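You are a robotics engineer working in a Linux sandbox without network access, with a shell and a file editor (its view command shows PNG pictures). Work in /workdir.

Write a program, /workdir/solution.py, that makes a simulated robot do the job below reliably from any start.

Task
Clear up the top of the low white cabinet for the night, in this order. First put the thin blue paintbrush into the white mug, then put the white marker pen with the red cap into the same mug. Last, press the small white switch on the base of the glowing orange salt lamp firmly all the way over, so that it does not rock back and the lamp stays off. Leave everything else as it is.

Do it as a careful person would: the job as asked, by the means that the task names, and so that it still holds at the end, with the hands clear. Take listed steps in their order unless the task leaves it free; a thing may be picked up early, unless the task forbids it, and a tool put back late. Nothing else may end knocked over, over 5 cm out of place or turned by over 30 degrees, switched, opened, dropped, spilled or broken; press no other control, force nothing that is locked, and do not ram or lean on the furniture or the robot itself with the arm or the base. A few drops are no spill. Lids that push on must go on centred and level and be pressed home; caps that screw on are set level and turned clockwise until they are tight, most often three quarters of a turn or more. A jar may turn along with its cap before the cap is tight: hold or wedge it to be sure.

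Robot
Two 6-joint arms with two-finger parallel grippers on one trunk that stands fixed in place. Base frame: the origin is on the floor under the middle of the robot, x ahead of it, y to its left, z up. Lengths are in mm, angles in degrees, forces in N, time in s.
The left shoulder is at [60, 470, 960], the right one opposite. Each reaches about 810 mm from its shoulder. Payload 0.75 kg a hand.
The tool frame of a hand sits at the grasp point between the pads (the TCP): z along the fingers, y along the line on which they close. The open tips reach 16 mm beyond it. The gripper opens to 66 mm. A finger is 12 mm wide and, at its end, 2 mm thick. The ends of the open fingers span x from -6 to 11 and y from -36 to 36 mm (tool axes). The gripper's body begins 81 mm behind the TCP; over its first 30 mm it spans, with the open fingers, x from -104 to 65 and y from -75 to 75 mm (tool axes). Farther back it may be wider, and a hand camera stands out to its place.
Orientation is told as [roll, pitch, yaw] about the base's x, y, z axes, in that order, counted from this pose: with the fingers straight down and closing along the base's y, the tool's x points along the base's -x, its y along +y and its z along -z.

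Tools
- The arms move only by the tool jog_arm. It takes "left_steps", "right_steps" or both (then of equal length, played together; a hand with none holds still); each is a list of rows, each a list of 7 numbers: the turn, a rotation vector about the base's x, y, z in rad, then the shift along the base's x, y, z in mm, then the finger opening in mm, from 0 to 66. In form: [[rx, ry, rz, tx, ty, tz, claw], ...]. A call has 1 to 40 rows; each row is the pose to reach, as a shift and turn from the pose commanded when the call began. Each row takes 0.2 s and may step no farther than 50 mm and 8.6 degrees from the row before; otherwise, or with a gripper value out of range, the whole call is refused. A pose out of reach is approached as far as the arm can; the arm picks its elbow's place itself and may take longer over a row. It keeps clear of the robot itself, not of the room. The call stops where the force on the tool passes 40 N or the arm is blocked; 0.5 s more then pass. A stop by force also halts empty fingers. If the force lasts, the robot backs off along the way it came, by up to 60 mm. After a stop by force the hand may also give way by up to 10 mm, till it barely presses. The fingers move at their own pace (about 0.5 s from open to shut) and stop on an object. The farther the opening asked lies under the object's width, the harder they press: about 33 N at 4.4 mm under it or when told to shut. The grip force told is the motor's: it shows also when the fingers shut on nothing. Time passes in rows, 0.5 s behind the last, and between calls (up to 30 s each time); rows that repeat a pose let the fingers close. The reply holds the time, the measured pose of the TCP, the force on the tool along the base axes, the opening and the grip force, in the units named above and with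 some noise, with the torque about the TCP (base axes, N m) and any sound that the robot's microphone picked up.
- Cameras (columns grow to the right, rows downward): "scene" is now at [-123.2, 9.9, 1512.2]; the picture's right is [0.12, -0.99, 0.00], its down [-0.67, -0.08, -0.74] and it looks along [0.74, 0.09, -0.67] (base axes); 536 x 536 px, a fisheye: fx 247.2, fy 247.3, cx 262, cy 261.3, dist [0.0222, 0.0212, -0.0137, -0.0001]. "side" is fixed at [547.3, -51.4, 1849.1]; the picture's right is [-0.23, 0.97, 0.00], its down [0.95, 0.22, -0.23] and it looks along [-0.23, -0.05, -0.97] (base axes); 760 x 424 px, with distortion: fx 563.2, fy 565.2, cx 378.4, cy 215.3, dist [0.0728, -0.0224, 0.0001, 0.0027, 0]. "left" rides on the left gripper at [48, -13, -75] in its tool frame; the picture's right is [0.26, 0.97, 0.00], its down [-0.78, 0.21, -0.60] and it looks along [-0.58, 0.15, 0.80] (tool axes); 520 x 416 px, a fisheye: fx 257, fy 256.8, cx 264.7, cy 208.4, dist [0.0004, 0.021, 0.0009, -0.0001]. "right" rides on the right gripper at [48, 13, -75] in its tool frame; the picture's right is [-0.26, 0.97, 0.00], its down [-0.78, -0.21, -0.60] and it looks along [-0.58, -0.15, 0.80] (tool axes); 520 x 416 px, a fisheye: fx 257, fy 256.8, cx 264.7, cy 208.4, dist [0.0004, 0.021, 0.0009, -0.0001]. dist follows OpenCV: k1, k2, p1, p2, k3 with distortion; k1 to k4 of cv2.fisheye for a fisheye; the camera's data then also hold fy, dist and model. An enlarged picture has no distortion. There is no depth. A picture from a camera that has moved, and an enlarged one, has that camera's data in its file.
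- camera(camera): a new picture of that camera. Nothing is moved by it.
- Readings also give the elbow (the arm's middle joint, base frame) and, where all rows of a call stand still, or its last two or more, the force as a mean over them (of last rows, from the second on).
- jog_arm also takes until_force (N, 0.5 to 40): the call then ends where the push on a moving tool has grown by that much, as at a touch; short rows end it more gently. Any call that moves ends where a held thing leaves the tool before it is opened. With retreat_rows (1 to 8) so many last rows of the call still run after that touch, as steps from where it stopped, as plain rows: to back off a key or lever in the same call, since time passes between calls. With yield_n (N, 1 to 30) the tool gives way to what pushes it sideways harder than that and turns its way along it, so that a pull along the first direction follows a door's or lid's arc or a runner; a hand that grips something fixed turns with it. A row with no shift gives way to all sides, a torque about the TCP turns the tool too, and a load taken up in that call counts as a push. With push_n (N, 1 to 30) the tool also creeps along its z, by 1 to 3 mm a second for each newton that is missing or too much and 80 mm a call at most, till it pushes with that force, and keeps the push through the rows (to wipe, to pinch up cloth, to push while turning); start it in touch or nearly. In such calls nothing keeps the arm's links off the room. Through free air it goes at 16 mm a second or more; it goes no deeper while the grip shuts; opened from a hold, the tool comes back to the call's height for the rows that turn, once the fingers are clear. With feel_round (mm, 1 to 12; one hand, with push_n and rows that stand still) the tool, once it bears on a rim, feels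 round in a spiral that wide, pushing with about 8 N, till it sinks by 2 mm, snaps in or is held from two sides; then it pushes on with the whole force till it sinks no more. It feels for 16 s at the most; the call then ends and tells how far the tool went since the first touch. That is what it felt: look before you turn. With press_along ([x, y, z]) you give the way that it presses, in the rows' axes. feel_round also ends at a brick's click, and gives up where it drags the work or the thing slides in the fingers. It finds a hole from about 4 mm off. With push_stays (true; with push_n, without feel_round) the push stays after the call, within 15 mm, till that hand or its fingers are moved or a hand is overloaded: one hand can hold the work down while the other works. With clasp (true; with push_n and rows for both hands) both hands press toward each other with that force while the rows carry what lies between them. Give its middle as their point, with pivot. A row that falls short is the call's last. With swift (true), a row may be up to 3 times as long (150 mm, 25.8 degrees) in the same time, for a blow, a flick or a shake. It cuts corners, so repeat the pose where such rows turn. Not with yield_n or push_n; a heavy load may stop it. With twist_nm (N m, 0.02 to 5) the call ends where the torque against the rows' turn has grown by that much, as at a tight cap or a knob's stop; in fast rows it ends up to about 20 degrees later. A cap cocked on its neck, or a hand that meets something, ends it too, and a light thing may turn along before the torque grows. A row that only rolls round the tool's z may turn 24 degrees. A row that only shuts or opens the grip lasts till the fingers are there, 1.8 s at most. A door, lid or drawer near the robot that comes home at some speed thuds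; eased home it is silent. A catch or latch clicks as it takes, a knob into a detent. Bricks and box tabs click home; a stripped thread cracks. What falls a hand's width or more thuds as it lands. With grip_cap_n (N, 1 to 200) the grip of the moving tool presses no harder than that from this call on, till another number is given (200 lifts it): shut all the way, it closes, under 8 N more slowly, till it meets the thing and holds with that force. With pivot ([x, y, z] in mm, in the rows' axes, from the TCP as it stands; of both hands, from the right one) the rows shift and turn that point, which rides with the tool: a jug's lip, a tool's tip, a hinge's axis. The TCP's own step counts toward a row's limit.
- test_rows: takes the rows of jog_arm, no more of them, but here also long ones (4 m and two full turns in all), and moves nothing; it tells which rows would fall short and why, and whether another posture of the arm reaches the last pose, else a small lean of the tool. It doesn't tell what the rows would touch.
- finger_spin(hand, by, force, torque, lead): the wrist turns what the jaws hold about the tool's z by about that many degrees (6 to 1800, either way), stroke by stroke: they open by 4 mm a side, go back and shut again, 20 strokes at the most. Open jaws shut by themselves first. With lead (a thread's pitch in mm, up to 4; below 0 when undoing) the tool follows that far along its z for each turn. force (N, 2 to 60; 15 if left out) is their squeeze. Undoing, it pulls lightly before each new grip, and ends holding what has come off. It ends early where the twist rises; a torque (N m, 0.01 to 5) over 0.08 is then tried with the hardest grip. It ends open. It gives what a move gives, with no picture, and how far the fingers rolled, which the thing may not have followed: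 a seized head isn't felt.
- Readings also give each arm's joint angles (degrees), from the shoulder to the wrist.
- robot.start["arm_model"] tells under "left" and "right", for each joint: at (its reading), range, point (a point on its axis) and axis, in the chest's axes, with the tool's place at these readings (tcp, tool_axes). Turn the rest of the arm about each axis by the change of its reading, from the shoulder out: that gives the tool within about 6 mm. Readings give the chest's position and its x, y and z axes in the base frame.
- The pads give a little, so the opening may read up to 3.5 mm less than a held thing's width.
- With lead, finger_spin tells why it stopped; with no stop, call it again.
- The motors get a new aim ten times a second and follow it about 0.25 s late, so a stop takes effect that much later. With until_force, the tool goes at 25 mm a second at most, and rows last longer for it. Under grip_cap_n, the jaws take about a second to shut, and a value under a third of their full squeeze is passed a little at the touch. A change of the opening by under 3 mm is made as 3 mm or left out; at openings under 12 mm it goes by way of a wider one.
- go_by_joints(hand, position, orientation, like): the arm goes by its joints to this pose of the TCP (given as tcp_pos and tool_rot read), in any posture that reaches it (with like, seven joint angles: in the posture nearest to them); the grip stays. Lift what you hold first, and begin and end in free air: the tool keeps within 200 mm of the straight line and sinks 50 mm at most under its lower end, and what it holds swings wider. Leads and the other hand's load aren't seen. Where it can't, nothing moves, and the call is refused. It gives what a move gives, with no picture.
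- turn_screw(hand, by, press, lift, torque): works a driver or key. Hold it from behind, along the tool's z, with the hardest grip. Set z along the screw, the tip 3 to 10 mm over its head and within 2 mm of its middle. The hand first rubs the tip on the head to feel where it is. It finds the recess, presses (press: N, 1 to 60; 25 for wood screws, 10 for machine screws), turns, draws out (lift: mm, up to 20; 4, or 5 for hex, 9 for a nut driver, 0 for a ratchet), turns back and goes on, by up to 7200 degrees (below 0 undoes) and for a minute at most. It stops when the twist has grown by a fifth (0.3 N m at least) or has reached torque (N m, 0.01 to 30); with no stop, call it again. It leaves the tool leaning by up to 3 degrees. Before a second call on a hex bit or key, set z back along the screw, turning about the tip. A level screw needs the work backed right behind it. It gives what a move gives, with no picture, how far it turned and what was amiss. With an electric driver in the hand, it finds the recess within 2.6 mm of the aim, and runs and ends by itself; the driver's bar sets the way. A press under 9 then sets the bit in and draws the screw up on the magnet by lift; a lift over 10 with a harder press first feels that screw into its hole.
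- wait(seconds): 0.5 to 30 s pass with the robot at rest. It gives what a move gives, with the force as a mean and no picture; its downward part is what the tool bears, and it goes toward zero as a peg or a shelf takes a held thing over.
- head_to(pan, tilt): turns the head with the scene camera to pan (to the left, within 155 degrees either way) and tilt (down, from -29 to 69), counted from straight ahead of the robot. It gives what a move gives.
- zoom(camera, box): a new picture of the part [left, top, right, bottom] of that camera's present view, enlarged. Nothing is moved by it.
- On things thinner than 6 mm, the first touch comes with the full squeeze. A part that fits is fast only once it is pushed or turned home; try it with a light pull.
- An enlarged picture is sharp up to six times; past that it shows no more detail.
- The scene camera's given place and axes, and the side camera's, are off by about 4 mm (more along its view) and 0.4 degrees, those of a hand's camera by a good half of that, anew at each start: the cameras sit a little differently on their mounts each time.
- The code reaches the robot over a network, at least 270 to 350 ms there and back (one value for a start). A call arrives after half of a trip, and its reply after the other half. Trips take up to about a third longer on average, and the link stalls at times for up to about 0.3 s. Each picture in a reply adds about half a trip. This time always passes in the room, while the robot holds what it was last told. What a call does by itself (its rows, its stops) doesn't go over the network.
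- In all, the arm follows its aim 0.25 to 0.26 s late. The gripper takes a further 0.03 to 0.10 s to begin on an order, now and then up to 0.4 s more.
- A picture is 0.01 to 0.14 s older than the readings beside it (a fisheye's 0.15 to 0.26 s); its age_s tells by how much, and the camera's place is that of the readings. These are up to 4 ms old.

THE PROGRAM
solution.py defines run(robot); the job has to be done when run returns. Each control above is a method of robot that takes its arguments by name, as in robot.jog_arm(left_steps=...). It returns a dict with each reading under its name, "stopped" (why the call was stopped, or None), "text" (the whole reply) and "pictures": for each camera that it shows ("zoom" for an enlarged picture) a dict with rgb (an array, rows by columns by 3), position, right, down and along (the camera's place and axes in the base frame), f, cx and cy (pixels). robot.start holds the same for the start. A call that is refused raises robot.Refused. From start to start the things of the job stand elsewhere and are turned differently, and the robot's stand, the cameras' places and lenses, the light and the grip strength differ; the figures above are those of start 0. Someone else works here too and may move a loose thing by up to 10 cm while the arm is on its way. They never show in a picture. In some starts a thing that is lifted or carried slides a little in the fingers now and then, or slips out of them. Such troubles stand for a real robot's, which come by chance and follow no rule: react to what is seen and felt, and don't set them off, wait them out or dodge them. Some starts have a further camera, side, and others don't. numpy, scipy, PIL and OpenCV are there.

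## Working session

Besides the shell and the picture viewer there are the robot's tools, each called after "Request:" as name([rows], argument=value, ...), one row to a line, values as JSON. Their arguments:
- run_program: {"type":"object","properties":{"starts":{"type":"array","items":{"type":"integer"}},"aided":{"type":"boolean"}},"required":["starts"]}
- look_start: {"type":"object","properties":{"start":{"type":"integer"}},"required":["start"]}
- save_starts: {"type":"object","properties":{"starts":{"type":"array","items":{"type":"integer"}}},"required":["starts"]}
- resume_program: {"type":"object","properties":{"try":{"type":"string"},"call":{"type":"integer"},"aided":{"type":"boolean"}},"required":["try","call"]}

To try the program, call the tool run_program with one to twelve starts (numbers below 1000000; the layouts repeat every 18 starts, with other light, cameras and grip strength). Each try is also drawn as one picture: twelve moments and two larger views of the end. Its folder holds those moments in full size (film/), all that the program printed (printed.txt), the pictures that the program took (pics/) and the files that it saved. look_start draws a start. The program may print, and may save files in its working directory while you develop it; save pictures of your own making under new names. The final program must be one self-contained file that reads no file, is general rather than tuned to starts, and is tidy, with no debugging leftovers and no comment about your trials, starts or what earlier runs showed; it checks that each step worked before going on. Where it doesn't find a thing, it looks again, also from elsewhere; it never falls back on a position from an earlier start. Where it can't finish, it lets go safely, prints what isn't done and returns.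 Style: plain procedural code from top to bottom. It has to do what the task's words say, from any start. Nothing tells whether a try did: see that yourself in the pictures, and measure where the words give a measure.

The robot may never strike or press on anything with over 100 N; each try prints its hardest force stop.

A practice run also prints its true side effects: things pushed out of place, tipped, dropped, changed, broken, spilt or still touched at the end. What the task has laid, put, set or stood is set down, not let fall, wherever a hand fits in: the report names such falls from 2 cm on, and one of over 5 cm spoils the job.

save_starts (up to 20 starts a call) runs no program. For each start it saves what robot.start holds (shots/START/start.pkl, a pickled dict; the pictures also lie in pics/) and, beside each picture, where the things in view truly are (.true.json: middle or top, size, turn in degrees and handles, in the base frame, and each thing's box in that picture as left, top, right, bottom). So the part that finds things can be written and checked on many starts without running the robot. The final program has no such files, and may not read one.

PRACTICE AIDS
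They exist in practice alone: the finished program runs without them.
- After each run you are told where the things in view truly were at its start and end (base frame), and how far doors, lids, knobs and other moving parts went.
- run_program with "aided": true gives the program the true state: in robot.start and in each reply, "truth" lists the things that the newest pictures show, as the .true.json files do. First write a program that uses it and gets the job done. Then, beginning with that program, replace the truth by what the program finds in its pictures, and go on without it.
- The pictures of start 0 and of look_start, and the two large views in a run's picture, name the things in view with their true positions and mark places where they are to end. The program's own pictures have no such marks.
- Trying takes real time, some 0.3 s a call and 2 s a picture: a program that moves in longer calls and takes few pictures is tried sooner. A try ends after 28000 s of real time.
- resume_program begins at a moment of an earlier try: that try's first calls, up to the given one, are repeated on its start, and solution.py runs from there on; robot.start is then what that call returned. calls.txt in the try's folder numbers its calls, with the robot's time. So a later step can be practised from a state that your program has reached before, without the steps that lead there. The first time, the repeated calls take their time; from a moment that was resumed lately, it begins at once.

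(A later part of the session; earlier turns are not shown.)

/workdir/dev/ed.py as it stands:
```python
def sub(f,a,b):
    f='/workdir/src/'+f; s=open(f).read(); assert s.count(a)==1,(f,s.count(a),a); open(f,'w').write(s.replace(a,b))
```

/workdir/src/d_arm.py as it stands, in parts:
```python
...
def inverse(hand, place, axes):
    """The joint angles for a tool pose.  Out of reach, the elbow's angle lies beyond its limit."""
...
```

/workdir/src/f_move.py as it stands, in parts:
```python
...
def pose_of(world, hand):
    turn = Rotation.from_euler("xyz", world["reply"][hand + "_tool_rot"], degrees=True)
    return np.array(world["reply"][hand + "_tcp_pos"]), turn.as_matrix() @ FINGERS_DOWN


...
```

```bash
cd /workdir && cat src/d_arm.py src/e_plan.py src/f_move.py
```

```text
# ---------------------------------------------------------------- the arms' geometry

def shoulder(hand):
    return xyz(60, -470 * SIDE[hand], 960)


def forward(hand, joints):
    """The TCP, the tool's axes and the elbow at these joint angles."""
    swing, lean, bend, twist, pitch, roll = np.moveaxis(joints, -1, 0)
    base = turn_z(SIDE[hand] * swing)
    elbow = shoulder(hand) + UPPER_ARM * (base @ turn_y(lean + ELBOW_BEND))[..., 2]
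    forearm = base @ turn_y(lean + bend)
    axes = forearm @ turn_z(SIDE[hand] * twist) @ turn_y(pitch) @ turn_z(SIDE[hand] * roll)
    return elbow + FOREARM * forearm[..., 2] + HAND * axes[..., 2], axes, elbow


def inverse(hand, place, axes):
    """The joint angles for a tool pose.  Out of reach, the elbow's angle lies beyond its limit."""
    x, y, z = np.moveaxis(place - HAND * axes[..., 2] - shoulder(hand), -1, 0)
    span = np.sqrt(x * x + y * y + z * z)
    lean = np.degrees(np.arctan2(np.hypot(x, y), z)
                      - np.arccos(np.clip((UPPER_ARM ** 2 + span ** 2 - FOREARM ** 2) / (2 * UPPER_ARM * span), -1, 1)))
    bend = np.degrees(np.arccos(np.clip((span ** 2 - UPPER_ARM ** 2 - FOREARM ** 2) / (2 * UPPER_ARM * FOREARM), -1, 1)))
    swing = np.degrees(np.arctan2(y, x))
    wrist = np.swapaxes(turn_z(swing) @ turn_y(lean + bend), -1, -2) @ axes
    twist, pitch, roll = np.degrees([np.arctan2(wrist[..., 1, 2], wrist[..., 0, 2]), np.arccos(np.clip(wrist[..., 2, 2], -1, 1)),
                                     np.arctan2(wrist[..., 2, 1], -wrist[..., 2, 0])])
    bend = bend + ELBOW_BEND - np.maximum(span - UPPER_ARM - FOREARM, 0) / 2
    return np.stack([SIDE[hand] * swing, lean - ELBOW_BEND, bend, SIDE[hand] * twist, pitch, SIDE[hand] * roll], -1)


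def hand_balls(hand, opening):
    """Balls (x, y, z, radius) in the tool frame that cover the hand.  The first six are the finger ends."""
    fingers = [(x, side * (opening / 2 + y), z, radius)
               for x, y, z, radius in [(0, 1, 11, 5), (1, 3, -3, 9), (0, 6, -22, 15), (-13, 9, -46, 15), (13, 9, -46, 15), (0, 10, -68, 22)]
               for side in (-1, 1)]
    rail = [(-4, y, -92, 25) for y in (-58, -20, 20, 58)]
    cameras = [(-83, 0, -112, 30), (-45, 0, -120, 22), (58, 16 * SIDE[hand], -85, 14)]
    return np.array(fingers + rail + cameras + [(0, 0, z, 40) for z in (-130, -165, -200)])


def rod_points(kind, rods, count):
    return rods[..., None, :3] + np.linspace(-0.5, 0.5, count)[:, None] * RODS[kind]["length"] * rods[..., None, 3:]


def lower_tip(kind, rod, end):
    return rod[:3] + end * RODS[kind]["length"] / 2 * rod[3:]


def laid_level(kind, rod, station):
    """The rod laid level on the top, with its point at `station` from the middle kept in place."""
    axis = unit(rod[3:] * [1, 1, 0])
    x, y, _ = rod[:3] + station * (rod[3:] - axis)
    return np.append(xyz(x, y, TOP_Z + RODS[kind]["radius"]), axis)


def carried(hold, place, axes):
    """Where the rod is, given its pose in the tool frame (the hold) and the tool's pose."""
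    return np.concatenate([place + turned(axes, hold[..., :3]), turned(axes, hold[..., 3:])], -1)


def tool_pose(hold, rod, toward):
    """The tool pose that puts the held rod there, with the fingers pointing as nearly `toward` as they can."""
    axes = frame(rod[..., 3:], toward) @ np.swapaxes(frame(hold[..., 3:], UP), -1, -2)
    return rod[..., :3] - turned(axes, hold[..., :3]), axes


def hold_of(kind, station, tilt, flip):
    """The hold on a lying rod, taken `station` from its middle with the finger tips on the top."""
    cos, sin = np.cos(np.radians(tilt)), np.sin(np.radians(tilt))
    axis = xyz(flip * cos, 0, sin)
    between_pads = xyz(0, 0, TIP_Z + (TIP_HALF_WIDTH * abs(sin) - RODS[kind]["radius"]) / cos)
    return np.concatenate([between_pads - np.asarray(station)[..., None] * axis, axis], -1)


def lying_pose(hold, rod, bank):
    """The tool pose on a lying rod, with the hand banked about the rod by that angle."""
    return tool_pose(hold, rod, np.tan(np.radians(bank))[..., None] * np.cross(UP, rod[..., 3:]) - UP)


# ---------------------------------------------------------------- planning

def obstacles(world, apart_from=None):
    """Capsules (start, end, radius) round everything that stands or lies on the top."""
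    def posts(spots, low, high, radius):
        return [(xyz(x, y, low), xyz(x, y, high), radius) for x, y in np.reshape(spots, (-1, 3))[:, :2]]
    capsules = posts(lamp_middle(world["tab"]), TOP_Z, LAMP_TOP - LAMP_BASE, LAMP_BASE)
    capsules += posts(world["tall"], TOP_Z, TALL_TOP, 25)
    capsules += posts(world["mug"] + 36 * heading(np.arange(0, 360, 30)), TOP_Z, MUG_RIM - 3, 3)
    capsules += posts(world["handle"], TOP_Z, MUG_RIM - 22, 12)
    if apart_from != "switch":
        capsules += posts(world["tab"], TOP_Z, TAB_Z - 8, 17)
    for kind, rod in world["rods"].items():
        if kind != apart_from:
            capsules.append((*rod_points(kind, rod, 2), RODS[kind]["radius"]))
    return [np.array(column) for column in zip(*capsules)]


def room_round(world, things, points):
    """How far each point is from the things, the walls and the robot's base plate."""
    starts, ends, radii = things
    local = (points - world["top"] * [1, 1, 0]) @ turn_z(world["top"][2])
    return np.minimum.reduce([(segment_distances(points, starts, ends) - radii).min(-1),
                              SILL_X - local[..., 0], local[..., 1] - SIDE_WALL_Y,
                              (abs(points - PLATE_MIDDLE) - PLATE_HALF).max(-1)])


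def risk(margin):
    """A cost that is 1 where a margin is used up and fades as it grows to the error expected (margin 1)."""
    return np.exp(-3 * np.maximum(margin, 0)) - 3 * np.minimum(margin, 0)


def limit_risk(joints):
    """The risk from the joints' limits, and from a stretched arm, whose friction reads as a large force."""
    return risk(np.minimum(joints - JOINT_LOW, JOINT_HIGH - joints).min(-1) / 14) + 0.15 * ramp(joints[..., 2], 60, 20) ** 2


def joints_risk(world, things, hand, joints, opening, load=None, watched=None):
    """The risk of a posture: joint limits, what the hand and its load (kind, hold) come near, a blocked view."""
    place, axes, elbow = forward(hand, joints)
    balls = hand_balls(hand, opening)
    wrist = place - HAND * axes[..., 2]
    points = np.concatenate([place[..., None, :] + balls[:, :3] @ np.swapaxes(axes, -1, -2),
                             wrist[..., None, :] + np.array([[0.2], [0.5]]) * (elbow - wrist)[..., None, :]], -2)
    radii = np.append(balls[:, 3], [35, 35])
    error = 8 + 0.08 * np.minimum(np.linalg.norm(points - place[..., None, :], axis=-1), 200)
    total = (limit_risk(joints) + risk(((room_round(world, things, points) - radii) / error).min(-1) * 0.7)
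             + risk(((points[..., 2] - TOP_Z - radii) / error)[..., 6:].min(-1)))
    if watched is not None:
        sight = segment_distances(points, np.broadcast_to(world["wide"]["position"], watched.shape), watched).min(-1)
        total = total + risk((sight - radii).min(-1) / 30)
    if load is not None:
        kind, hold = load
        points = rod_points(kind, carried(hold, place, axes), 9)
        total = total + risk((room_round(world, things, points).min(-1) - RODS[kind]["radius"]) / 15)
    return total


def line_risk(world, things, hand, places, axes, opening, load=None, watched=None):
    """The worst risk on the way through these places, which the tool passes without turning."""
    joints = inverse(hand, np.array(places), axes)
    flipping = np.maximum(abs(np.diff(joints, axis=0)).max((0, -1)) - 50, 0) / 30
    return joints_risk(world, things, hand, joints, opening, load, watched).max(0) + flipping


def lying_risk(world, things, hand, kind, hold, rod, bank):
    place, axes = lying_pose(hold, rod, bank)
    return line_risk(world, things, hand, [place, place + HOVER * UP], axes, RODS[kind]["opening"])


def mug_poses(world, kind, hold, end, way):
    """The tool's places over the mug and down in it, and its axes.

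    A way holds the fingers' heading, the rod's lean along and across that, and its offset from the mug's axis.
    """
    facing, lean, side_lean, x, y = np.moveaxis(way, -1, 0)
    slope = np.tan(np.radians(lean))[..., None] * heading(facing) + np.tan(np.radians(side_lean))[..., None] * heading(facing + 90)
    above = world["mug"] + xyz(x, y, MUG_GAP)
    foot = world["mug"] + xyz(x, y, MUG_FLOOR - MUG_RIM) - slope * (MUG_RIM - MUG_FLOOR) / 2
    rising = unit(slope + UP)
    rod = np.concatenate([foot + rising * RODS[kind]["length"] / 2, -end * rising], -1)
    place, axes = tool_pose(hold, rod, heading(facing))
    return place + above - foot, place, axes


def mug_risk(world, things, hand, kind, hold, end, way):
    over, inside, axes = mug_poses(world, kind, hold, end, way)
    places = [over + LIFT * UP, over, 0.65 * over + 0.35 * inside, 0.3 * over + 0.7 * inside, inside]
    sight = unit(world["mug"][:2] - world["wide"]["position"][:2])
    stray = np.maximum(*(np.linalg.norm(way[..., 3:] + depth * sight, axis=-1) for depth in (-DEPTH_DOUBT, DEPTH_DOUBT)))
    return (line_risk(world, things, hand, places, axes, 2 * RODS[kind]["radius"], (kind, hold))
            + line_risk(world, things, hand, [inside, inside + retreat(axes)], axes, RODS[kind]["opening"]) / 2
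            + joints_risk(world, things, hand, inverse(hand, over, axes), 10, watched=world["mug"] + xyz(0, 0, [MUG_GAP, 70])) / 2
            + 0.1 * (((way[..., 1] - RODS[kind]["lean"]) / 12) ** 2 + (way[..., 2] / 15) ** 2)
            + risk((MUG_INNER - RODS[kind]["radius"] - stray) / 6))


def retreat(axes):
    return 25 * UP - 50 * axes[..., 2]


def grip_risk(tilt, bank):
    """A slanted hand holds a lying rod less surely."""
    return 0.1 * ((tilt / 32) ** 4 + (bank / 8) ** 2)


def way_guesses(world, hand, kind, count):
    x, y, _ = world["mug"] - shoulder(hand)
    return cloud([np.degrees(np.arctan2(y, x)), RODS[kind]["lean"], 0, 0, 0], [70, 6, 4, 8, 8], count)


def top_station(kind, end):
    return -end * (RODS[kind]["length"] / 2 - RODS[kind]["grip_from_top"])


def plan_direct(world, kind, hand, end, flip):
    """The best way for one hand to pick the rod up and stand it in the mug on the given end."""
    things = obstacles(world, kind)

    def score(p):
        tilt, bank = np.clip(p[:, 0], -60, 60), p[:, 1]
        hold = hold_of(kind, top_station(kind, end), tilt, flip)
        return -(grip_risk(tilt, bank) + lying_risk(world, things, hand, kind, hold, world["rods"][kind], bank)
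                 + mug_risk(world, things, hand, kind, hold, end, p[:, 2:]))
    guesses = np.hstack([cloud([20 * end, 0], [18, 5], 400), way_guesses(world, hand, kind, 400)])
    p, value = maximise(score, guesses, [3, 1, 6, 2, 2, 2, 2], 15)
    return {"hand": hand, "hold": hold_of(kind, top_station(kind, end), p[0], flip), "bank": p[1], "end": end,
            "risk": 0.03 * (end > 0) - value}


def lying_at(kind, spots):
    return np.concatenate([xyz(spots[..., 0], spots[..., 1], TOP_Z + RODS[kind]["radius"]), heading(spots[..., 2])], -1)


def spot_risk(world, things, kind, rod):
    """How unsafe a place is for a rod to lie: near an edge, a thing or anything else that hides the wood."""
    points = rod_points(kind, rod, 9)
    strip = points[..., None, :] + np.array([[-18], [0], [18]]) * np.cross(UP, rod[..., None, None, 3:])
    strip = strip.reshape(*rod.shape[:-1], -1, 3)
    vacated = segment_distances(strip, *rod_points(kind, world["rods"][kind], 2)[:, None])[..., 0] < 25
    covered = np.where(vacated, 0, 1 - seen(world["view"], world["view"]["wood"], strip))
    return (risk(edge_room(world["top"], points).min(-1) / 60) + risk(room_round(world, things, points).min(-1) / 50)
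            + 3 * covered.mean(-1))


def plan_relay(world, kind, hand, flip, taker, end, taker_flip):
    """The best way for one hand to lay the rod where the taker can pick it up for the mug."""
    things = obstacles(world, kind)
    half = RODS[kind]["length"] / 2

    def score(p):
        station, tilt, bank, lay_bank, taker_tilt, taker_bank = np.clip(p[:, :6], -60, 60).T
        laid = lying_at(kind, p[:, 6:9])
        hold, taker_hold = hold_of(kind, station, tilt, flip), hold_of(kind, top_station(kind, end), taker_tilt, taker_flip)
        return -(grip_risk(tilt, bank) + grip_risk(0, lay_bank) / 2 + grip_risk(taker_tilt, taker_bank) + 0.2 * (station / half) ** 2
                 + lying_risk(world, things, hand, kind, hold, world["rods"][kind], bank)
                 + lying_risk(world, things, hand, kind, hold, laid, lay_bank) + spot_risk(world, things, kind, laid)
                 + lying_risk(world, things, taker, kind, taker_hold, laid, taker_bank)
                 + mug_risk(world, things, taker, kind, taker_hold, end, p[:, 9:]))
    cells = top_cells(world["top"], 20)
    spots = xyz(*cells[RNG.integers(len(cells), size=6000), :2].T, RNG.uniform(0, 360, 6000))
    laid = lying_at(kind, spots)
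    remoteness = np.maximum(*(np.linalg.norm(laid[:, :3] - shoulder(h), axis=1) for h in (hand, taker)))
    spots = spots[np.argsort(spot_risk(world, things, kind, laid) + np.maximum(remoteness - 600, 0) / 100)[:300]]
    guesses = np.hstack([cloud([0, 0, 0, 0, 20 * end, 0], [15, 20, 3, 3, 12, 3], 900), np.tile(spots, (3, 1)),
                         way_guesses(world, taker, kind, 900)])
    p, value = maximise(score, guesses, [6, 5, 2, 2, 5, 2, 10, 15, 8, 10, 2, 2, 2, 2], 35)
    return {"hand": hand, "hold": hold_of(kind, p[0], p[1], flip), "bank": p[2], "laid": lying_at(kind, p[6:9]), "lay bank": p[3],
            "risk": RELAY_RISK - value}


def plan_rest(world, kind, hand, hold, home):
    """A free place near its old one for the held rod, and the hand's bank there."""
    things = obstacles(world, kind)
    old = np.array([*home[:2], np.degrees(np.arctan2(home[4], home[3])), 0])

    def score(p):
        laid = lying_at(kind, p)
        return -(lying_risk(world, things, hand, kind, hold, laid, p[:, 3]) + spot_risk(world, things, kind, laid)
                 + (((p - old) / [120, 120, 60, 25]) ** 2).sum(-1))
    p, _ = maximise(score, cloud(old, [50, 50, 20, 3], 600), [8, 8, 4, 2], 12)
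    return lying_at(kind, p), p[3]


def plan_pick(world, kind):
    """The least risky plan for a lying rod: straight to the mug, or by way of a better place on the top."""
    def distance(hand, place):
        return np.linalg.norm(place[:3] - shoulder(hand))
    taker = min(SIDE, key=lambda hand: distance(hand, world["mug"]))
    ends = RODS[kind]["lower_ends"]
    plans = [plan_direct(world, kind, taker, end, flip) for end in ends for flip in (-1, 1)]
    if min(plan["risk"] for plan in plans) > 2 * RELAY_RISK:
        plans += [plan_relay(world, kind, hand, flip, taker, ends[0], taker_flip)
                  for hand in SIDE if distance(hand, world["rods"][kind]) < 760 for flip in (-1, 1) for taker_flip in (-1, 1)]
    REPORT("plans", kind, np.array([plan["risk"] for plan in plans]))
    return min(plans, key=lambda plan: plan["risk"])


def plan_lift(world, hand, load):
    """The shift that takes the hand and its load up from the top, well clear of the things."""
    place, axes = pose_of(world, hand)
    bearing, aside, height = grid(np.arange(0, 360, 30), [0, 15, 30, 60], [LIFT, 3 * LIFT])
    shifts = xyz(0, 0, height) + aside[:, None] * heading(bearing)
    joints = inverse(hand, place + np.linspace(0.1, 1, 8)[:, None, None] * shifts, axes)
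    risks = joints_risk(world, obstacles(world, load[0]), hand, joints, 2 * RODS[load[0]]["radius"], load)
    return shifts[np.argmin(risks.max(0) + risks[-1] + aside / 300 + height / 1000)]


def plan_way(world, kind, hand, hold, end):
    """The best way into the mug for a rod that is in the hand."""
    things = obstacles(world, kind)
    now = joints_of(world, hand)

    def score(ways):
        over, _, axes = mug_poses(world, kind, hold, end, ways)
        return -mug_risk(world, things, hand, kind, hold, end, ways) - abs(inverse(hand, over, axes) - now).sum(-1) / 4000
    way, value = maximise(score, way_guesses(world, hand, kind, 1000), [6, 2, 2, 2, 2])
    REPORT("way", way, round(-value, 2))
    if -value > MOST_RISK:
        raise Trouble(f"there is no safe way to bring the {kind} into the mug")
    return way


def switch_pose(world, pitch, swing):
    """The tool pose with the open fingers astride the knob: the far one on the tab, the one that pushes a little higher."""
    tab = world["tab"]
    bank = Rotation.from_rotvec(world["side"] * np.radians(5) * heading(tab[2])).as_matrix()
    axes = bank @ turn_z(tab[2] + 180 + swing) @ turn_y(-pitch) @ FINGERS_DOWN
    corner = placed(tab, xyz(5, [world["knob"]], TAB_Z + 1))[0]
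    return corner - axes @ [TIP_HALF_WIDTH, 0, TIP_Z], axes


def switch_way(world):
    return -world["side"] * heading(world["tab"][2] + 90)


def plan_switch(world):
    """The hand, and the pitch and swing of its fingers, that are best for the switch."""
    things = obstacles(world, "switch")
    pitch, swing = grid(np.arange(36.0, 55, 3), np.arange(-21.0, 22, 3))
    place, axes = switch_pose(world, pitch, swing)
    choices = []
    for hand in SIDE:
        risks = (line_risk(world, things, hand, [place + HOVER * unit(UP - axes[..., 2]), place - 25 * axes[..., 2]], axes, SWITCH_OPENING)
                 + limit_risk(inverse(hand, np.array([place, place + SWITCH_OPENING * switch_way(world)]), axes)).max(0)
                 + ((pitch - 45) / 25) ** 2 + (swing / 25) ** 2)
        choices.append((risks.min(), hand, pitch[risks.argmin()], swing[risks.argmin()]))
    REPORT("switch plan", [(round(c[0], 2), c[1], int(c[2]), int(c[3])) for c in choices])
    return min(choices)[1:]


def plan_path(world, hand, goal, load):
    """A path of joint angles round the things.  A load is kept low and over the top."""
    *capsules, radii = obstacles(world, load and load[0])
    things, start = (*capsules, radii + TRAVEL_ROOM), joints_of(world, hand)
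    share = np.linspace(0, 1, 30)[:, None]

    def paths(bends):
        return (start + share * (goal - start) + np.sin(np.pi * share) * bends[..., None, :6]
                + np.sin(2 * np.pi * share) * bends[..., None, 6:])

    def score(bends):
        joints = paths(bends)
        place, axes, _ = forward(hand, joints)
        risks = joints_risk(world, things, hand, joints, world["opening"][hand], load) + risk((place[..., 2] - TOP_Z - TIP_Z) / 30)
        if load:
            rod = carried(load[1], place, axes)
            risks += (risk((rod_points(load[0], rod, 2)[..., 2].min(-1) - TOP_Z) / 30) + (rod[..., 2] - TOP_Z) / 1500
                      + 0.15 * ramp(edge_room(world["top"], rod[..., :3]), 140, -40))
        return -(risks + risks ** 2).mean(-1) - 2e-5 * (bends ** 2).sum(-1)
    bends, value = maximise(score, np.vstack([np.zeros(12), cloud(np.zeros(12), np.repeat([18, 7], 6), 300)]), 2, 15)
    REPORT("path", hand, round(-value, 2), "worst", round(joints_risk(world, (*capsules, radii), hand, paths(bends), world["opening"][hand], load).max(), 2), bends)
    return paths(bends)



# ---------------------------------------------------------------- moving

def pose_of(world, hand):
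    turn = Rotation.from_euler("xyz", world["reply"][hand + "_tool_rot"], degrees=True)
    return np.array(world["reply"][hand + "_tcp_pos"]), turn.as_matrix() @ FINGERS_DOWN


def joints_of(world, hand):
    return inverse(hand, *pose_of(world, hand))


def jog(robot, world, hand, rows):
    """Play the rows, and tell whether they ran through.  The joints' friction alone can set off a stop by force."""
    world["reply"] = robot.jog_arm(**{hand + "_steps": [[*map(float, row), float(world["opening"][hand])] for row in rows]})
    stopped = world["reply"]["stopped"]
    if stopped:
        world["trail"][hand] = np.zeros(6)
        if "force" not in stopped:
            raise Trouble(f"the {hand} arm {stopped}")
    return not stopped


def set_fingers(robot, world, hand, opening):
    """Open or shut the fingers, and tell how wide they stand then."""
    world["opening"][hand] = opening
    if not any(jog(robot, world, hand, np.zeros((3, 6))) for _ in range(3)):
        raise Trouble(f"the {hand} fingers are held up")
    return world["reply"][hand + "_gripper_width"]


def follow(robot, world, hand, path, pace=1.0, stops_left=5):
    """Lead the arm through these joint angles.  Each joint trails its aim by its friction, so the aims run ahead."""
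    path = np.vstack([joints_of(world, hand), path])
    places, axes, _ = forward(hand, path)
    turns = np.degrees(Rotation.from_matrix(axes[1:] @ np.swapaxes(axes[:-1], 1, 2)).magnitude())
    length = np.append(0, np.cumsum(np.maximum(np.linalg.norm(np.diff(places, axis=0), axis=1) / 22, turns / 4.5) / pace + 1e-6))
    marks = np.linspace(0, length[-1], int(length[-1]) + 2)
    path = np.stack([np.interp(marks, length, angles) for angles in path.T], -1)
    trails = [world["trail"][hand]]
    for step in np.diff(path, axis=0):
        trails.append(np.clip(trails[-1] + step / 0.25, -1, 1))
    world["trail"][hand] = trails[-1]
    places, axes, _ = forward(hand, path + JOINT_LAG * trails)
    for first in range(0, len(path) - 1, 40):
        rows = slice(first + 1, first + 41)
        turns = Rotation.from_matrix(axes[rows] @ axes[first].T).as_rotvec()
        if jog(robot, world, hand, np.hstack([turns, places[rows] - places[first]])):
            continue
        if not stops_left:
            raise Trouble(f"the {hand} arm keeps meeting something")
        reached = np.argmin(abs(path - joints_of(world, hand)).sum(1))
        return follow(robot, world, hand, path[reached:], min(pace, 0.5), stops_left - 1)


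def shift_by(robot, world, hand, shift, pace=0.5):
    place, axes = pose_of(world, hand)
    follow(robot, world, hand, inverse(hand, np.linspace(place, place + shift, 6)[1:], axes), pace)


def move_to(robot, world, hand, place, axes, within=2.0):
    """Go straight to a pose near by, and correct until the readings agree."""
    for _ in range(4):
        if np.linalg.norm(pose_of(world, hand)[0] - place) < within:
            break
        path = inverse(hand, np.linspace(pose_of(world, hand)[0], place, 4)[1:], axes)
        if (path < JOINT_LOW - 5).any() or (path > JOINT_HIGH + 5).any() or abs(path[-1] - joints_of(world, hand)).max() > 100:
            raise Trouble(f"the {hand} arm can't reach its place")
        follow(robot, world, hand, path, 0.6)
        REPORT("  move", pose_of(world, hand)[0] - place)


def travel(robot, world, hand, place, axes, load=None):
    follow(robot, world, hand, plan_path(world, hand, inverse(hand, place, axes), load))
    REPORT("  travel", pose_of(world, hand)[0] - place)


def feel_along(robot, world, hand, way, expected, most):
    """Creep along the way (a shift for each mm) till the hand stalls, or by `most` mm.  Tells how far it got.

    The joints' friction shows as force and makes the hand stick now and then, so a touch needs both: the hand stays
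    behind its aim, and the force is high.
    """
    start = pose_of(world, hand)[0]
    gone = behind = 0.0
    shift_by(robot, world, hand, 8 * way)
    while gone < most:
        gone = (pose_of(world, hand)[0] - start) @ way / (way @ way)
        step = 7 if expected - gone > 18 and not behind else 3
        shift_by(robot, world, hand, step * way)
        gain = (pose_of(world, hand)[0] - start) @ way / (way @ way) - gone
        gone, behind = gone + gain, behind + step - gain if gain < 0.65 * step else 0.0
        push = -unit(way) @ world["reply"][hand + "_contact_force"]
        REPORT("  feel", round(expected - gone, 1), round(gain, 1), pose_of(world, hand)[0] - start - gone * way, world["reply"][hand + "_contact_force"])
        if behind > 4.5 and gain < 0.8 and push > 9 or behind > 11:
            jog(robot, world, hand, [[0, 0, 0, *(2 - behind) * way]])
            break
    return gone


def sink(robot, world, hand, goal, beyond):
    """Sink toward the goal, and that much beyond it, till something bears the hand.  Tells how far over the goal it ends."""
    down = goal - pose_of(world, hand)[0]
    return -down[2] - feel_along(robot, world, hand, down / -down[2], -down[2], beyond - down[2])


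def park_place(hand):
    return xyz(220, -450 * SIDE[hand], HIGH_Z)


def park(robot, world):
    """Take both hands out of the head camera's view of the top."""
    for hand in SIDE:
        if np.linalg.norm(pose_of(world, hand)[0] - park_place(hand)) < 40:
            continue
        if "tall" in world:
            travel(robot, world, hand, park_place(hand), FINGERS_DOWN)
        else:
            follow(robot, world, hand, np.linspace(joints_of(world, hand), inverse(hand, park_place(hand), FINGERS_DOWN), 30))
```

```bash
cd /workdir && cat src/g_look.py src/h_steps.py src/i_run.py
```

```text
# ---------------------------------------------------------------- looking

def camera_view(robot, camera):
    return with_masks(robot.camera(camera=camera)["pictures"][camera])


def view_past_fingers(robot, world, hand):
    """A picture of the hand camera with the fingers blacked out, since in the lamp's light they pass for wood."""
    pic = robot.camera(camera=hand)["pictures"][hand]
    return with_masks(without_fingers(pic, *pose_of(world, hand), world["opening"][hand]))


def without_fingers(pic, place, axes, opening):
    rgb = np.array(pic["rgb"])
    x, y, back = grid([-1, 1], [0, 1], np.linspace(0, 1, 5))
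    for side in (-1, 1):
        finger = xyz(x * (TIP_HALF_WIDTH + 22 * back), side * (opening / 2 + y * (2 + 20 * back)), TIP_Z - 68 * back)
        cv2.fillConvexPoly(rgb, cv2.convexHull(project(pic, place + finger @ axes.T).astype(np.int32)), (0, 0, 0))
    return {**pic, "rgb": rgb}


def scene_zoom(robot, world, points):
    """An enlarged picture of the head camera that takes in these points."""
    pixels, size = project(world["wide"], points), world["wide"]["rgb"].shape[0]
    width = int(min(np.ptp(pixels, axis=0).max(), size / 2))
    left, top = np.clip((pixels.min(0) + pixels.max(0) - width) / 2, 0, size - 1 - width).astype(int).tolist()
    pic = robot.zoom(camera="scene", box=[left, top, left + width, top + width])["pictures"]["zoom"]
    return {**pic, "position": pic["position"] + world["shift"]}


def turn_head(robot, world, pan):
    robot.head_to(pan=float(pan), tilt=HEAD_TILT)
    world["wide"] = camera_view(robot, "scene")


def find_cabinet(robot, world):
    """Look round for the lit lamp, and find the cabinet top under it."""
    for pan in (0, 40, -40):
        turn_head(robot, world, pan)
        lamp = find_glow(world["wide"])
        top = None if lamp is None else find_top(world["wide"], cloud(lamp * [1, 1, 0], [80, 150, 45], 5000))
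        if top is not None:
            x, y, _ = lamp - world["wide"]["position"]
            world.update(top=top, lamp=lamp, pan=np.degrees(np.arctan2(y, x)))
            return
    raise Trouble("the cabinet with the lit lamp is not to be seen")


def find_fixtures(world, pic):
    """Note the top, the lamp, the mug and what else stands there.  Tells whether the picture shows them."""
    top, glow = find_top(pic, cloud(world["top"], [10, 10, 1.5], 400)), find_glow(pic)
    if top is None:
        return False
    switch = find_switch(pic, world["lamp"] if glow is None else glow, top[2] + 180)
    mug = find_mug(pic, top_cells(top, 3))
    if switch is None or mug is None:
        return False
    world.setdefault("side", np.sign(switch[4]))
    world.update(view=pic, top=top, tab=switch[:3], knob=switch[4], lamp=lamp_middle(switch[:3]), mug=mug,
                 handle=find_handle(pic, mug), tall=find_tall_things(pic, top, mug, switch[:3]))
    world["done"]["switch"] = glow is None and -world["side"] * switch[4] > 0.35 * KNOB_TRAVEL
    return True


def survey(robot, world):
    """Find everything on the top afresh, with the hands out of the way, and note which steps are done."""
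    park(robot, world)
    if "top" not in world:
        find_cabinet(robot, world)
    thirds = [placed(world["top"], xyz(*grid([-220, 200], [y - 190, y + 190], [TOP_Z]))) for y in (-300, 0, 300)]
    for glance in (0, 15, -15):
        turn_head(robot, world, world["pan"] + glance)
        pic = with_masks(stitched([scene_zoom(robot, world, np.vstack([part, part[2:] + 130 * UP])) for part in thirds]))
        if find_fixtures(world, pic):
            break
    else:
        raise Trouble("the mug or the lamp's switch is not to be seen")
    world["rods"] = {}
    for kind in RODS:
        lying, lying_fit = find_lying(pic, kind, world["top"], world["mug"])
        standing, standing_fit = find_standing(pic, kind, world["mug"])
        REPORT("survey", kind, "lying", lying, round(lying_fit, 2), "standing", standing, round(standing_fit, 2))
        world["done"][kind] = standing_fit > max(0.3, lying_fit - (0.25 if kind in world["let go"] else -0.1))
        if world["done"][kind] or lying_fit > 0.3:
            world["rods"][kind] = standing if world["done"][kind] else lying
    REPORT(MARK("survey", pic, np.vstack([world["mug"]] + [rod_points(k, r, 8) for k, r in world["rods"].items()]), world["mug"] + 37 * heading(np.arange(0, 360, 30))))


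def search_from_above(robot, world, kind):
    """Look with the hand cameras for a rod that the head camera doesn't show."""
    for hand in SIDE:
        rows, columns, _ = robot.start["pictures"][hand]["rgb"].shape
        for x, y in ((450, 400), (340, 150)):
            travel(robot, world, hand, xyz(x, -y * SIDE[hand], HIGH_Z), FINGERS_DOWN)
            sightings = []
            for left, top in zip(*grid([0.02, 0.38], [0.02, 0.38])):
                box = np.multiply([left, top, left + 0.6, top + 0.6], [columns, rows] * 2).astype(int).tolist()
                sightings.append(find_lying(with_masks(robot.zoom(camera=hand, box=box)["pictures"]["zoom"]), kind, world["top"], world["mug"], 1.0))
            rod, fit = max(sightings, key=lambda sighting: sighting[1])
            REPORT("search", hand, rod, [round(s[1], 2) for s in sightings])
            if fit > 0.45:
                park(robot, world)
                return laid_level(kind, rod, 0)
        park(robot, world)
    raise Trouble(f"the {kind} is not to be seen")


def correct_scene(world, error):
    """The hand camera sees things that much off from where the head camera put them."""
    shift = world["shift"] + error * [1, 1, 0]
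    change = shift * min(1, 25 / (np.linalg.norm(shift) + 1e-9)) - world["shift"]
    for place in [world[name] for name in ("shift", "top", "tab", "lamp", "mug", "handle", "tall")] + list(world["rods"].values()):
        place[..., :2] += change[:2]


# ---------------------------------------------------------------- the steps

def pick_up(robot, world, kind, plan):
    """Take the lying rod, steering by the hand camera."""
    hand, hold, rod = plan["hand"], plan["hold"], world["rods"][kind]
    set_fingers(robot, world, hand, RODS[kind]["opening"])
    place, axes = lying_pose(hold, rod, plan["bank"])
    travel(robot, world, hand, place + HOVER * UP, axes)
    station = -hold[:3] @ hold[3:]
    for look in range(4):
        found, fit = find_lying(view_past_fingers(robot, world, hand), kind, world["top"], world["mug"], 1.0, rod)
        REPORT("look", kind, found, round(fit, 2))
        if fit < 0.15:
            raise Trouble(f"the {kind} is no longer where it lay")
        found = laid_level(kind, found, station)
        error = found[:3] - rod[:3] + station * (found[3:] - rod[3:])
        REPORT("  error", error, round(angle_between(found[3:], rod[3:]), 1))
        if np.linalg.norm(error) > 40 or angle_between(found[3:], rod[3:]) > 18:
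            raise Trouble(f"the {kind} has been moved")
        if look == 0:
            correct_scene(world, error)
        rod = world["rods"][kind] = found
        place, axes = lying_pose(hold, rod, plan["bank"])
        move_to(robot, world, hand, place + 25 * UP, axes)
        if look > 0 and np.linalg.norm(np.cross(error, rod[3:])) < 6:
            break
    height = sink(robot, world, hand, place, 16)
    if height > 16:
        raise Trouble(f"the fingers met something over the {kind}")
    world["held"] = {"hand": hand, "kind": kind, "hold": hold, "home": rod}
    width = set_fingers(robot, world, hand, 0)
    REPORT("grip", kind, "height", round(height, 1), "width", width)
    check_grip(world)
    lift = plan_lift(world, hand, (kind, hold))
    shift_by(robot, world, hand, lift)
    REPORT("lifted", world["reply"][hand + "_gripper_width"], lift)
    check_grip(world)


def holding(world):
    held = world["held"]
    return world["reply"][held["hand"] + "_gripper_width"] > 0.4 * RODS[held["kind"]]["radius"]


def check_grip(world):
    if not holding(world):
        raise Trouble(f"the {world['held']['kind']} is not in the fingers")


def lay_down(robot, world, rod, bank):
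    """Lay the held rod there on the top, and lift the hand off it."""
    hand, kind, hold = (world["held"][key] for key in ("hand", "kind", "hold"))
    place, axes = lying_pose(hold, rod, bank)
    travel(robot, world, hand, place + LIFT * UP, axes, (kind, hold))
    check_grip(world)
    move_to(robot, world, hand, place + 25 * UP, axes, 4)
    sink(robot, world, hand, place, 16)
    world["held"], world["rods"][kind] = None, rod
    set_fingers(robot, world, hand, RODS[kind]["opening"])
    shift_by(robot, world, hand, HOVER * UP)


def mug_view(robot, world):
    """A close picture of the mug and what hangs over it, and where the mug stands in it."""
    pic = with_masks(scene_zoom(robot, world, world["mug"] + xyz(*grid([-130, 130], [-150, 150], [-30, 90]))))
    cells = top_cells(world["top"], 3)
    return pic, find_mug(pic, cells[np.linalg.norm((cells - world["mug"])[:, :2], axis=1) < 130])


def line_up(robot, world, end, way, higher):
    """Hang the held rod over the mug, steering by the head camera; its tip is that much higher than it seems.

    Tells the way into the mug, which is planned anew where there is none or the mug or the rod has moved.
    """
    held = world["held"]
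    hand, kind = held["hand"], held["kind"]
    for _ in range(10):
        if way is None:
            way = plan_way(world, kind, hand, held["hold"], end)
            over, _, axes = mug_poses(world, kind, held["hold"], end, way)
            travel(robot, world, hand, over + LIFT * UP, axes, (kind, held["hold"]))
            move_to(robot, world, hand, over, axes, 3)
        check_grip(world)
        pic, mug = mug_view(robot, world)
        REPORT("mug moved", None if mug is None else mug - world["mug"])
        if mug is None:
            raise Trouble("the mug is no longer to be seen")
        if np.linalg.norm(mug - world["mug"]) > 15:
            world["mug"], world["handle"], way = mug, find_handle(pic, mug), None
            continue
        place, axes = pose_of(world, hand)
        sight, turned_hold, fit = find_held(pic, kind, held["hold"], end, place, axes)
        tip = place_on_sight(pic, sight, lower_tip(kind, carried(held["hold"], place, axes), end))
        error = mug + xyz(*way[3:], MUG_GAP) - at_height(pic, sight, tip[2] + higher)
        REPORT("held", "expected", carried(held["hold"], place, axes), "fit", round(fit, 2), "tip error", error)
        if fit < 0.25:
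            raise Trouble(f"the {kind} is not to be seen in the hand")
        if angle_between(turned_hold[3:], held["hold"][3:]) > 18:
            held["hold"], way = turned_hold, None
            continue
        move_to(robot, world, hand, place + error, axes, 3)
        if np.linalg.norm(error[:2]) < 8:
            return way
    raise Trouble(f"the {kind} won't line up with the mug")


def stand_in_mug(robot, world, end):
    """Set the held rod on the mug's floor, and let go once it is felt and seen to be inside."""
    held, way, higher = world["held"], None, 0.0
    hand, kind = held["hand"], held["kind"]
    for _ in range(3):
        way = line_up(robot, world, end, way, higher)
        planned_over, planned_inside, _ = mug_poses(world, kind, held["hold"], end, way)
        over, axes = pose_of(world, hand)
        height = sink(robot, world, hand, over + planned_inside - planned_over, 22)
        pic, mug = mug_view(robot, world)
        REPORT("in mug", round(height, 1), mug)
        moved = mug is not None and np.linalg.norm(mug - world["mug"]) > 20
        if height < 25 and not moved and not shows_before_mug(pic, kind, world["mug"]):
            world["held"], world["rods"][kind] = None, carried(held["hold"], *pose_of(world, hand))
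            world["let go"].add(kind)
            set_fingers(robot, world, hand, RODS[kind]["opening"])
            shift_by(robot, world, hand, retreat(axes))
            return
        move_to(robot, world, hand, over, axes, 5)
        touched = MUG_RIM if height > 55 else MUG_FLOOR
        higher = np.clip(higher + touched - MUG_FLOOR - height, -25, 25)
    raise Trouble(f"the {kind} won't go into the mug")


def push_switch(robot, world):
    """Set the fingers astride the knob, steering by the hand camera, and push it over against its stop."""
    hand, *slant = plan_switch(world)
    set_fingers(robot, world, hand, SWITCH_OPENING)
    place, axes = switch_pose(world, *slant)
    away = unit(UP - axes[:, 2])
    travel(robot, world, hand, place + HOVER * away, axes)
    for look in range(4):
        switch = find_switch(camera_view(robot, hand), lamp_middle(world["tab"]), world["tab"][2], slack=1.0)
        if switch is None:
            raise Trouble("the hand camera doesn't show the switch")
        error = (switch[:3] - world["tab"]) * [1, 1, 0]
        correct_scene(world, error)
        world["tab"], world["knob"] = switch[:3], switch[4]
        place, axes = switch_pose(world, *slant)
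        place += switch[3] * UP
        move_to(robot, world, hand, place + (24 * UP if look else 32 * away), axes)
        if look > 0 and np.linalg.norm(error) < 4:
            break
    height = sink(robot, world, hand, place, 12)
    REPORT("switch touch", round(height, 1), robot.camera(camera=hand) and "")
    feel_along(robot, world, hand, switch_way(world), 16, 23)
    REPORT("switch pushed", robot.camera(camera=hand) and "")
    shift_by(robot, world, hand, HOVER * away - 8 * switch_way(world))


def move_rod(robot, world, kind):
    """Bring the rod into the mug, or to a place from where it can be brought there."""
    if kind not in world["rods"]:
        world["rods"][kind] = search_from_above(robot, world, kind)
    plan = plan_pick(world, kind)
    REPORT("plan", plan)
    if plan["risk"] > MOST_RISK:
        raise Trouble(f"the {kind} lies where no hand can take it safely")
    pick_up(robot, world, kind, plan)
    if "laid" in plan:
        lay_down(robot, world, plan["laid"], plan["lay bank"])
    else:
        stand_in_mug(robot, world, plan["end"])


def back_off(robot, world):
    """Lift the hands clear of the top, and lay down what is still held."""
    held = world["held"]
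    if held and not holding(world):
        world["held"] = None
        set_fingers(robot, world, held["hand"], RODS[held["kind"]]["opening"])
    for hand in SIDE:
        place, axes = pose_of(world, hand)
        if place[2] < TOP_Z + LIFT:
            shift_by(robot, world, hand, LIFT * unit(UP - axes[:, 2]))
    if world["held"]:
        lay_down(robot, world, *plan_rest(world, held["kind"], held["hand"], held["hold"], held["home"]))


def run(robot):
    world = {"reply": robot.start, "shift": np.zeros(3), "held": None, "let go": set(), "done": dict.fromkeys(STEPS, False),
             "trail": {hand: np.zeros(6) for hand in SIDE}, "opening": dict.fromkeys(SIDE, FULL_OPENING)}
    tries = dict.fromkeys(STEPS, 0)
    for _ in range(len(STEPS) * TRIES):
        try:
            back_off(robot, world)
            survey(robot, world)
            step = next((name for name in STEPS if not world["done"][name]), None)
            if step is None or tries[step] == TRIES:
                break
            tries[step] += 1
            if step == "switch":
                push_switch(robot, world)
            else:
                move_rod(robot, world, step)
        except (Trouble, robot.Refused) as trouble:
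            print(f"Trying again: {trouble}.")
    try:
        back_off(robot, world)
        park(robot, world)
    except (Trouble, robot.Refused) as trouble:
        print(f"The hands may not be clear: {trouble}.")
    for name, words in STEPS.items():
        print(f"{'Done' if world['done'][name] else 'Not done'}: {words}.")
```

```bash
cd /workdir && cat dev/ed.py dev/build.py && python3 - <<'E'
import sys
sys.path.insert(0,'dev')
from ed import sub
sub('f_move.py','''        if np.linalg.norm(pose_of(world, hand)[0] - place) < within:
            break
        path = inverse(hand, np.linspace(pose_of(world, hand)[0], place, 4)[1:], axes)
''','''        here, here_axes = pose_of(world, hand)
        if np.linalg.norm(here - place) < within and Rotation.from_matrix(axes @ here_axes.T).magnitude() < np.radians(4):
            break
        path = inverse(hand, np.linspace(here, place, 4)[1:], axes)
''')
E
python3 dev/build.py
```

```text
def sub(f,a,b):
    f='/workdir/src/'+f; s=open(f).read(); assert s.count(a)==1,(f,s.count(a),a); open(f,'w').write(s.replace(a,b))
import glob,sys,re
src=''.join(open(f).read() for f in sorted(glob.glob('/workdir/src/[a-x]_*.py')))
if 'final' in sys.argv:
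    src=''.join(l for l in src.splitlines(True) if not l.lstrip().startswith('REPORT('))
    src=re.sub(r'\n{4,}','\n\n\n',src).rstrip()+'\n'
else:
    for f in sys.argv[1:]: src+='\n'+open(f).read()
    src+=open('/workdir/dev/wrap.py').read()
compile(src,'solution.py','exec'); open('/workdir/solution.py','w').write(src); print(len(src.splitlines()),'lines')
1300 lines
```

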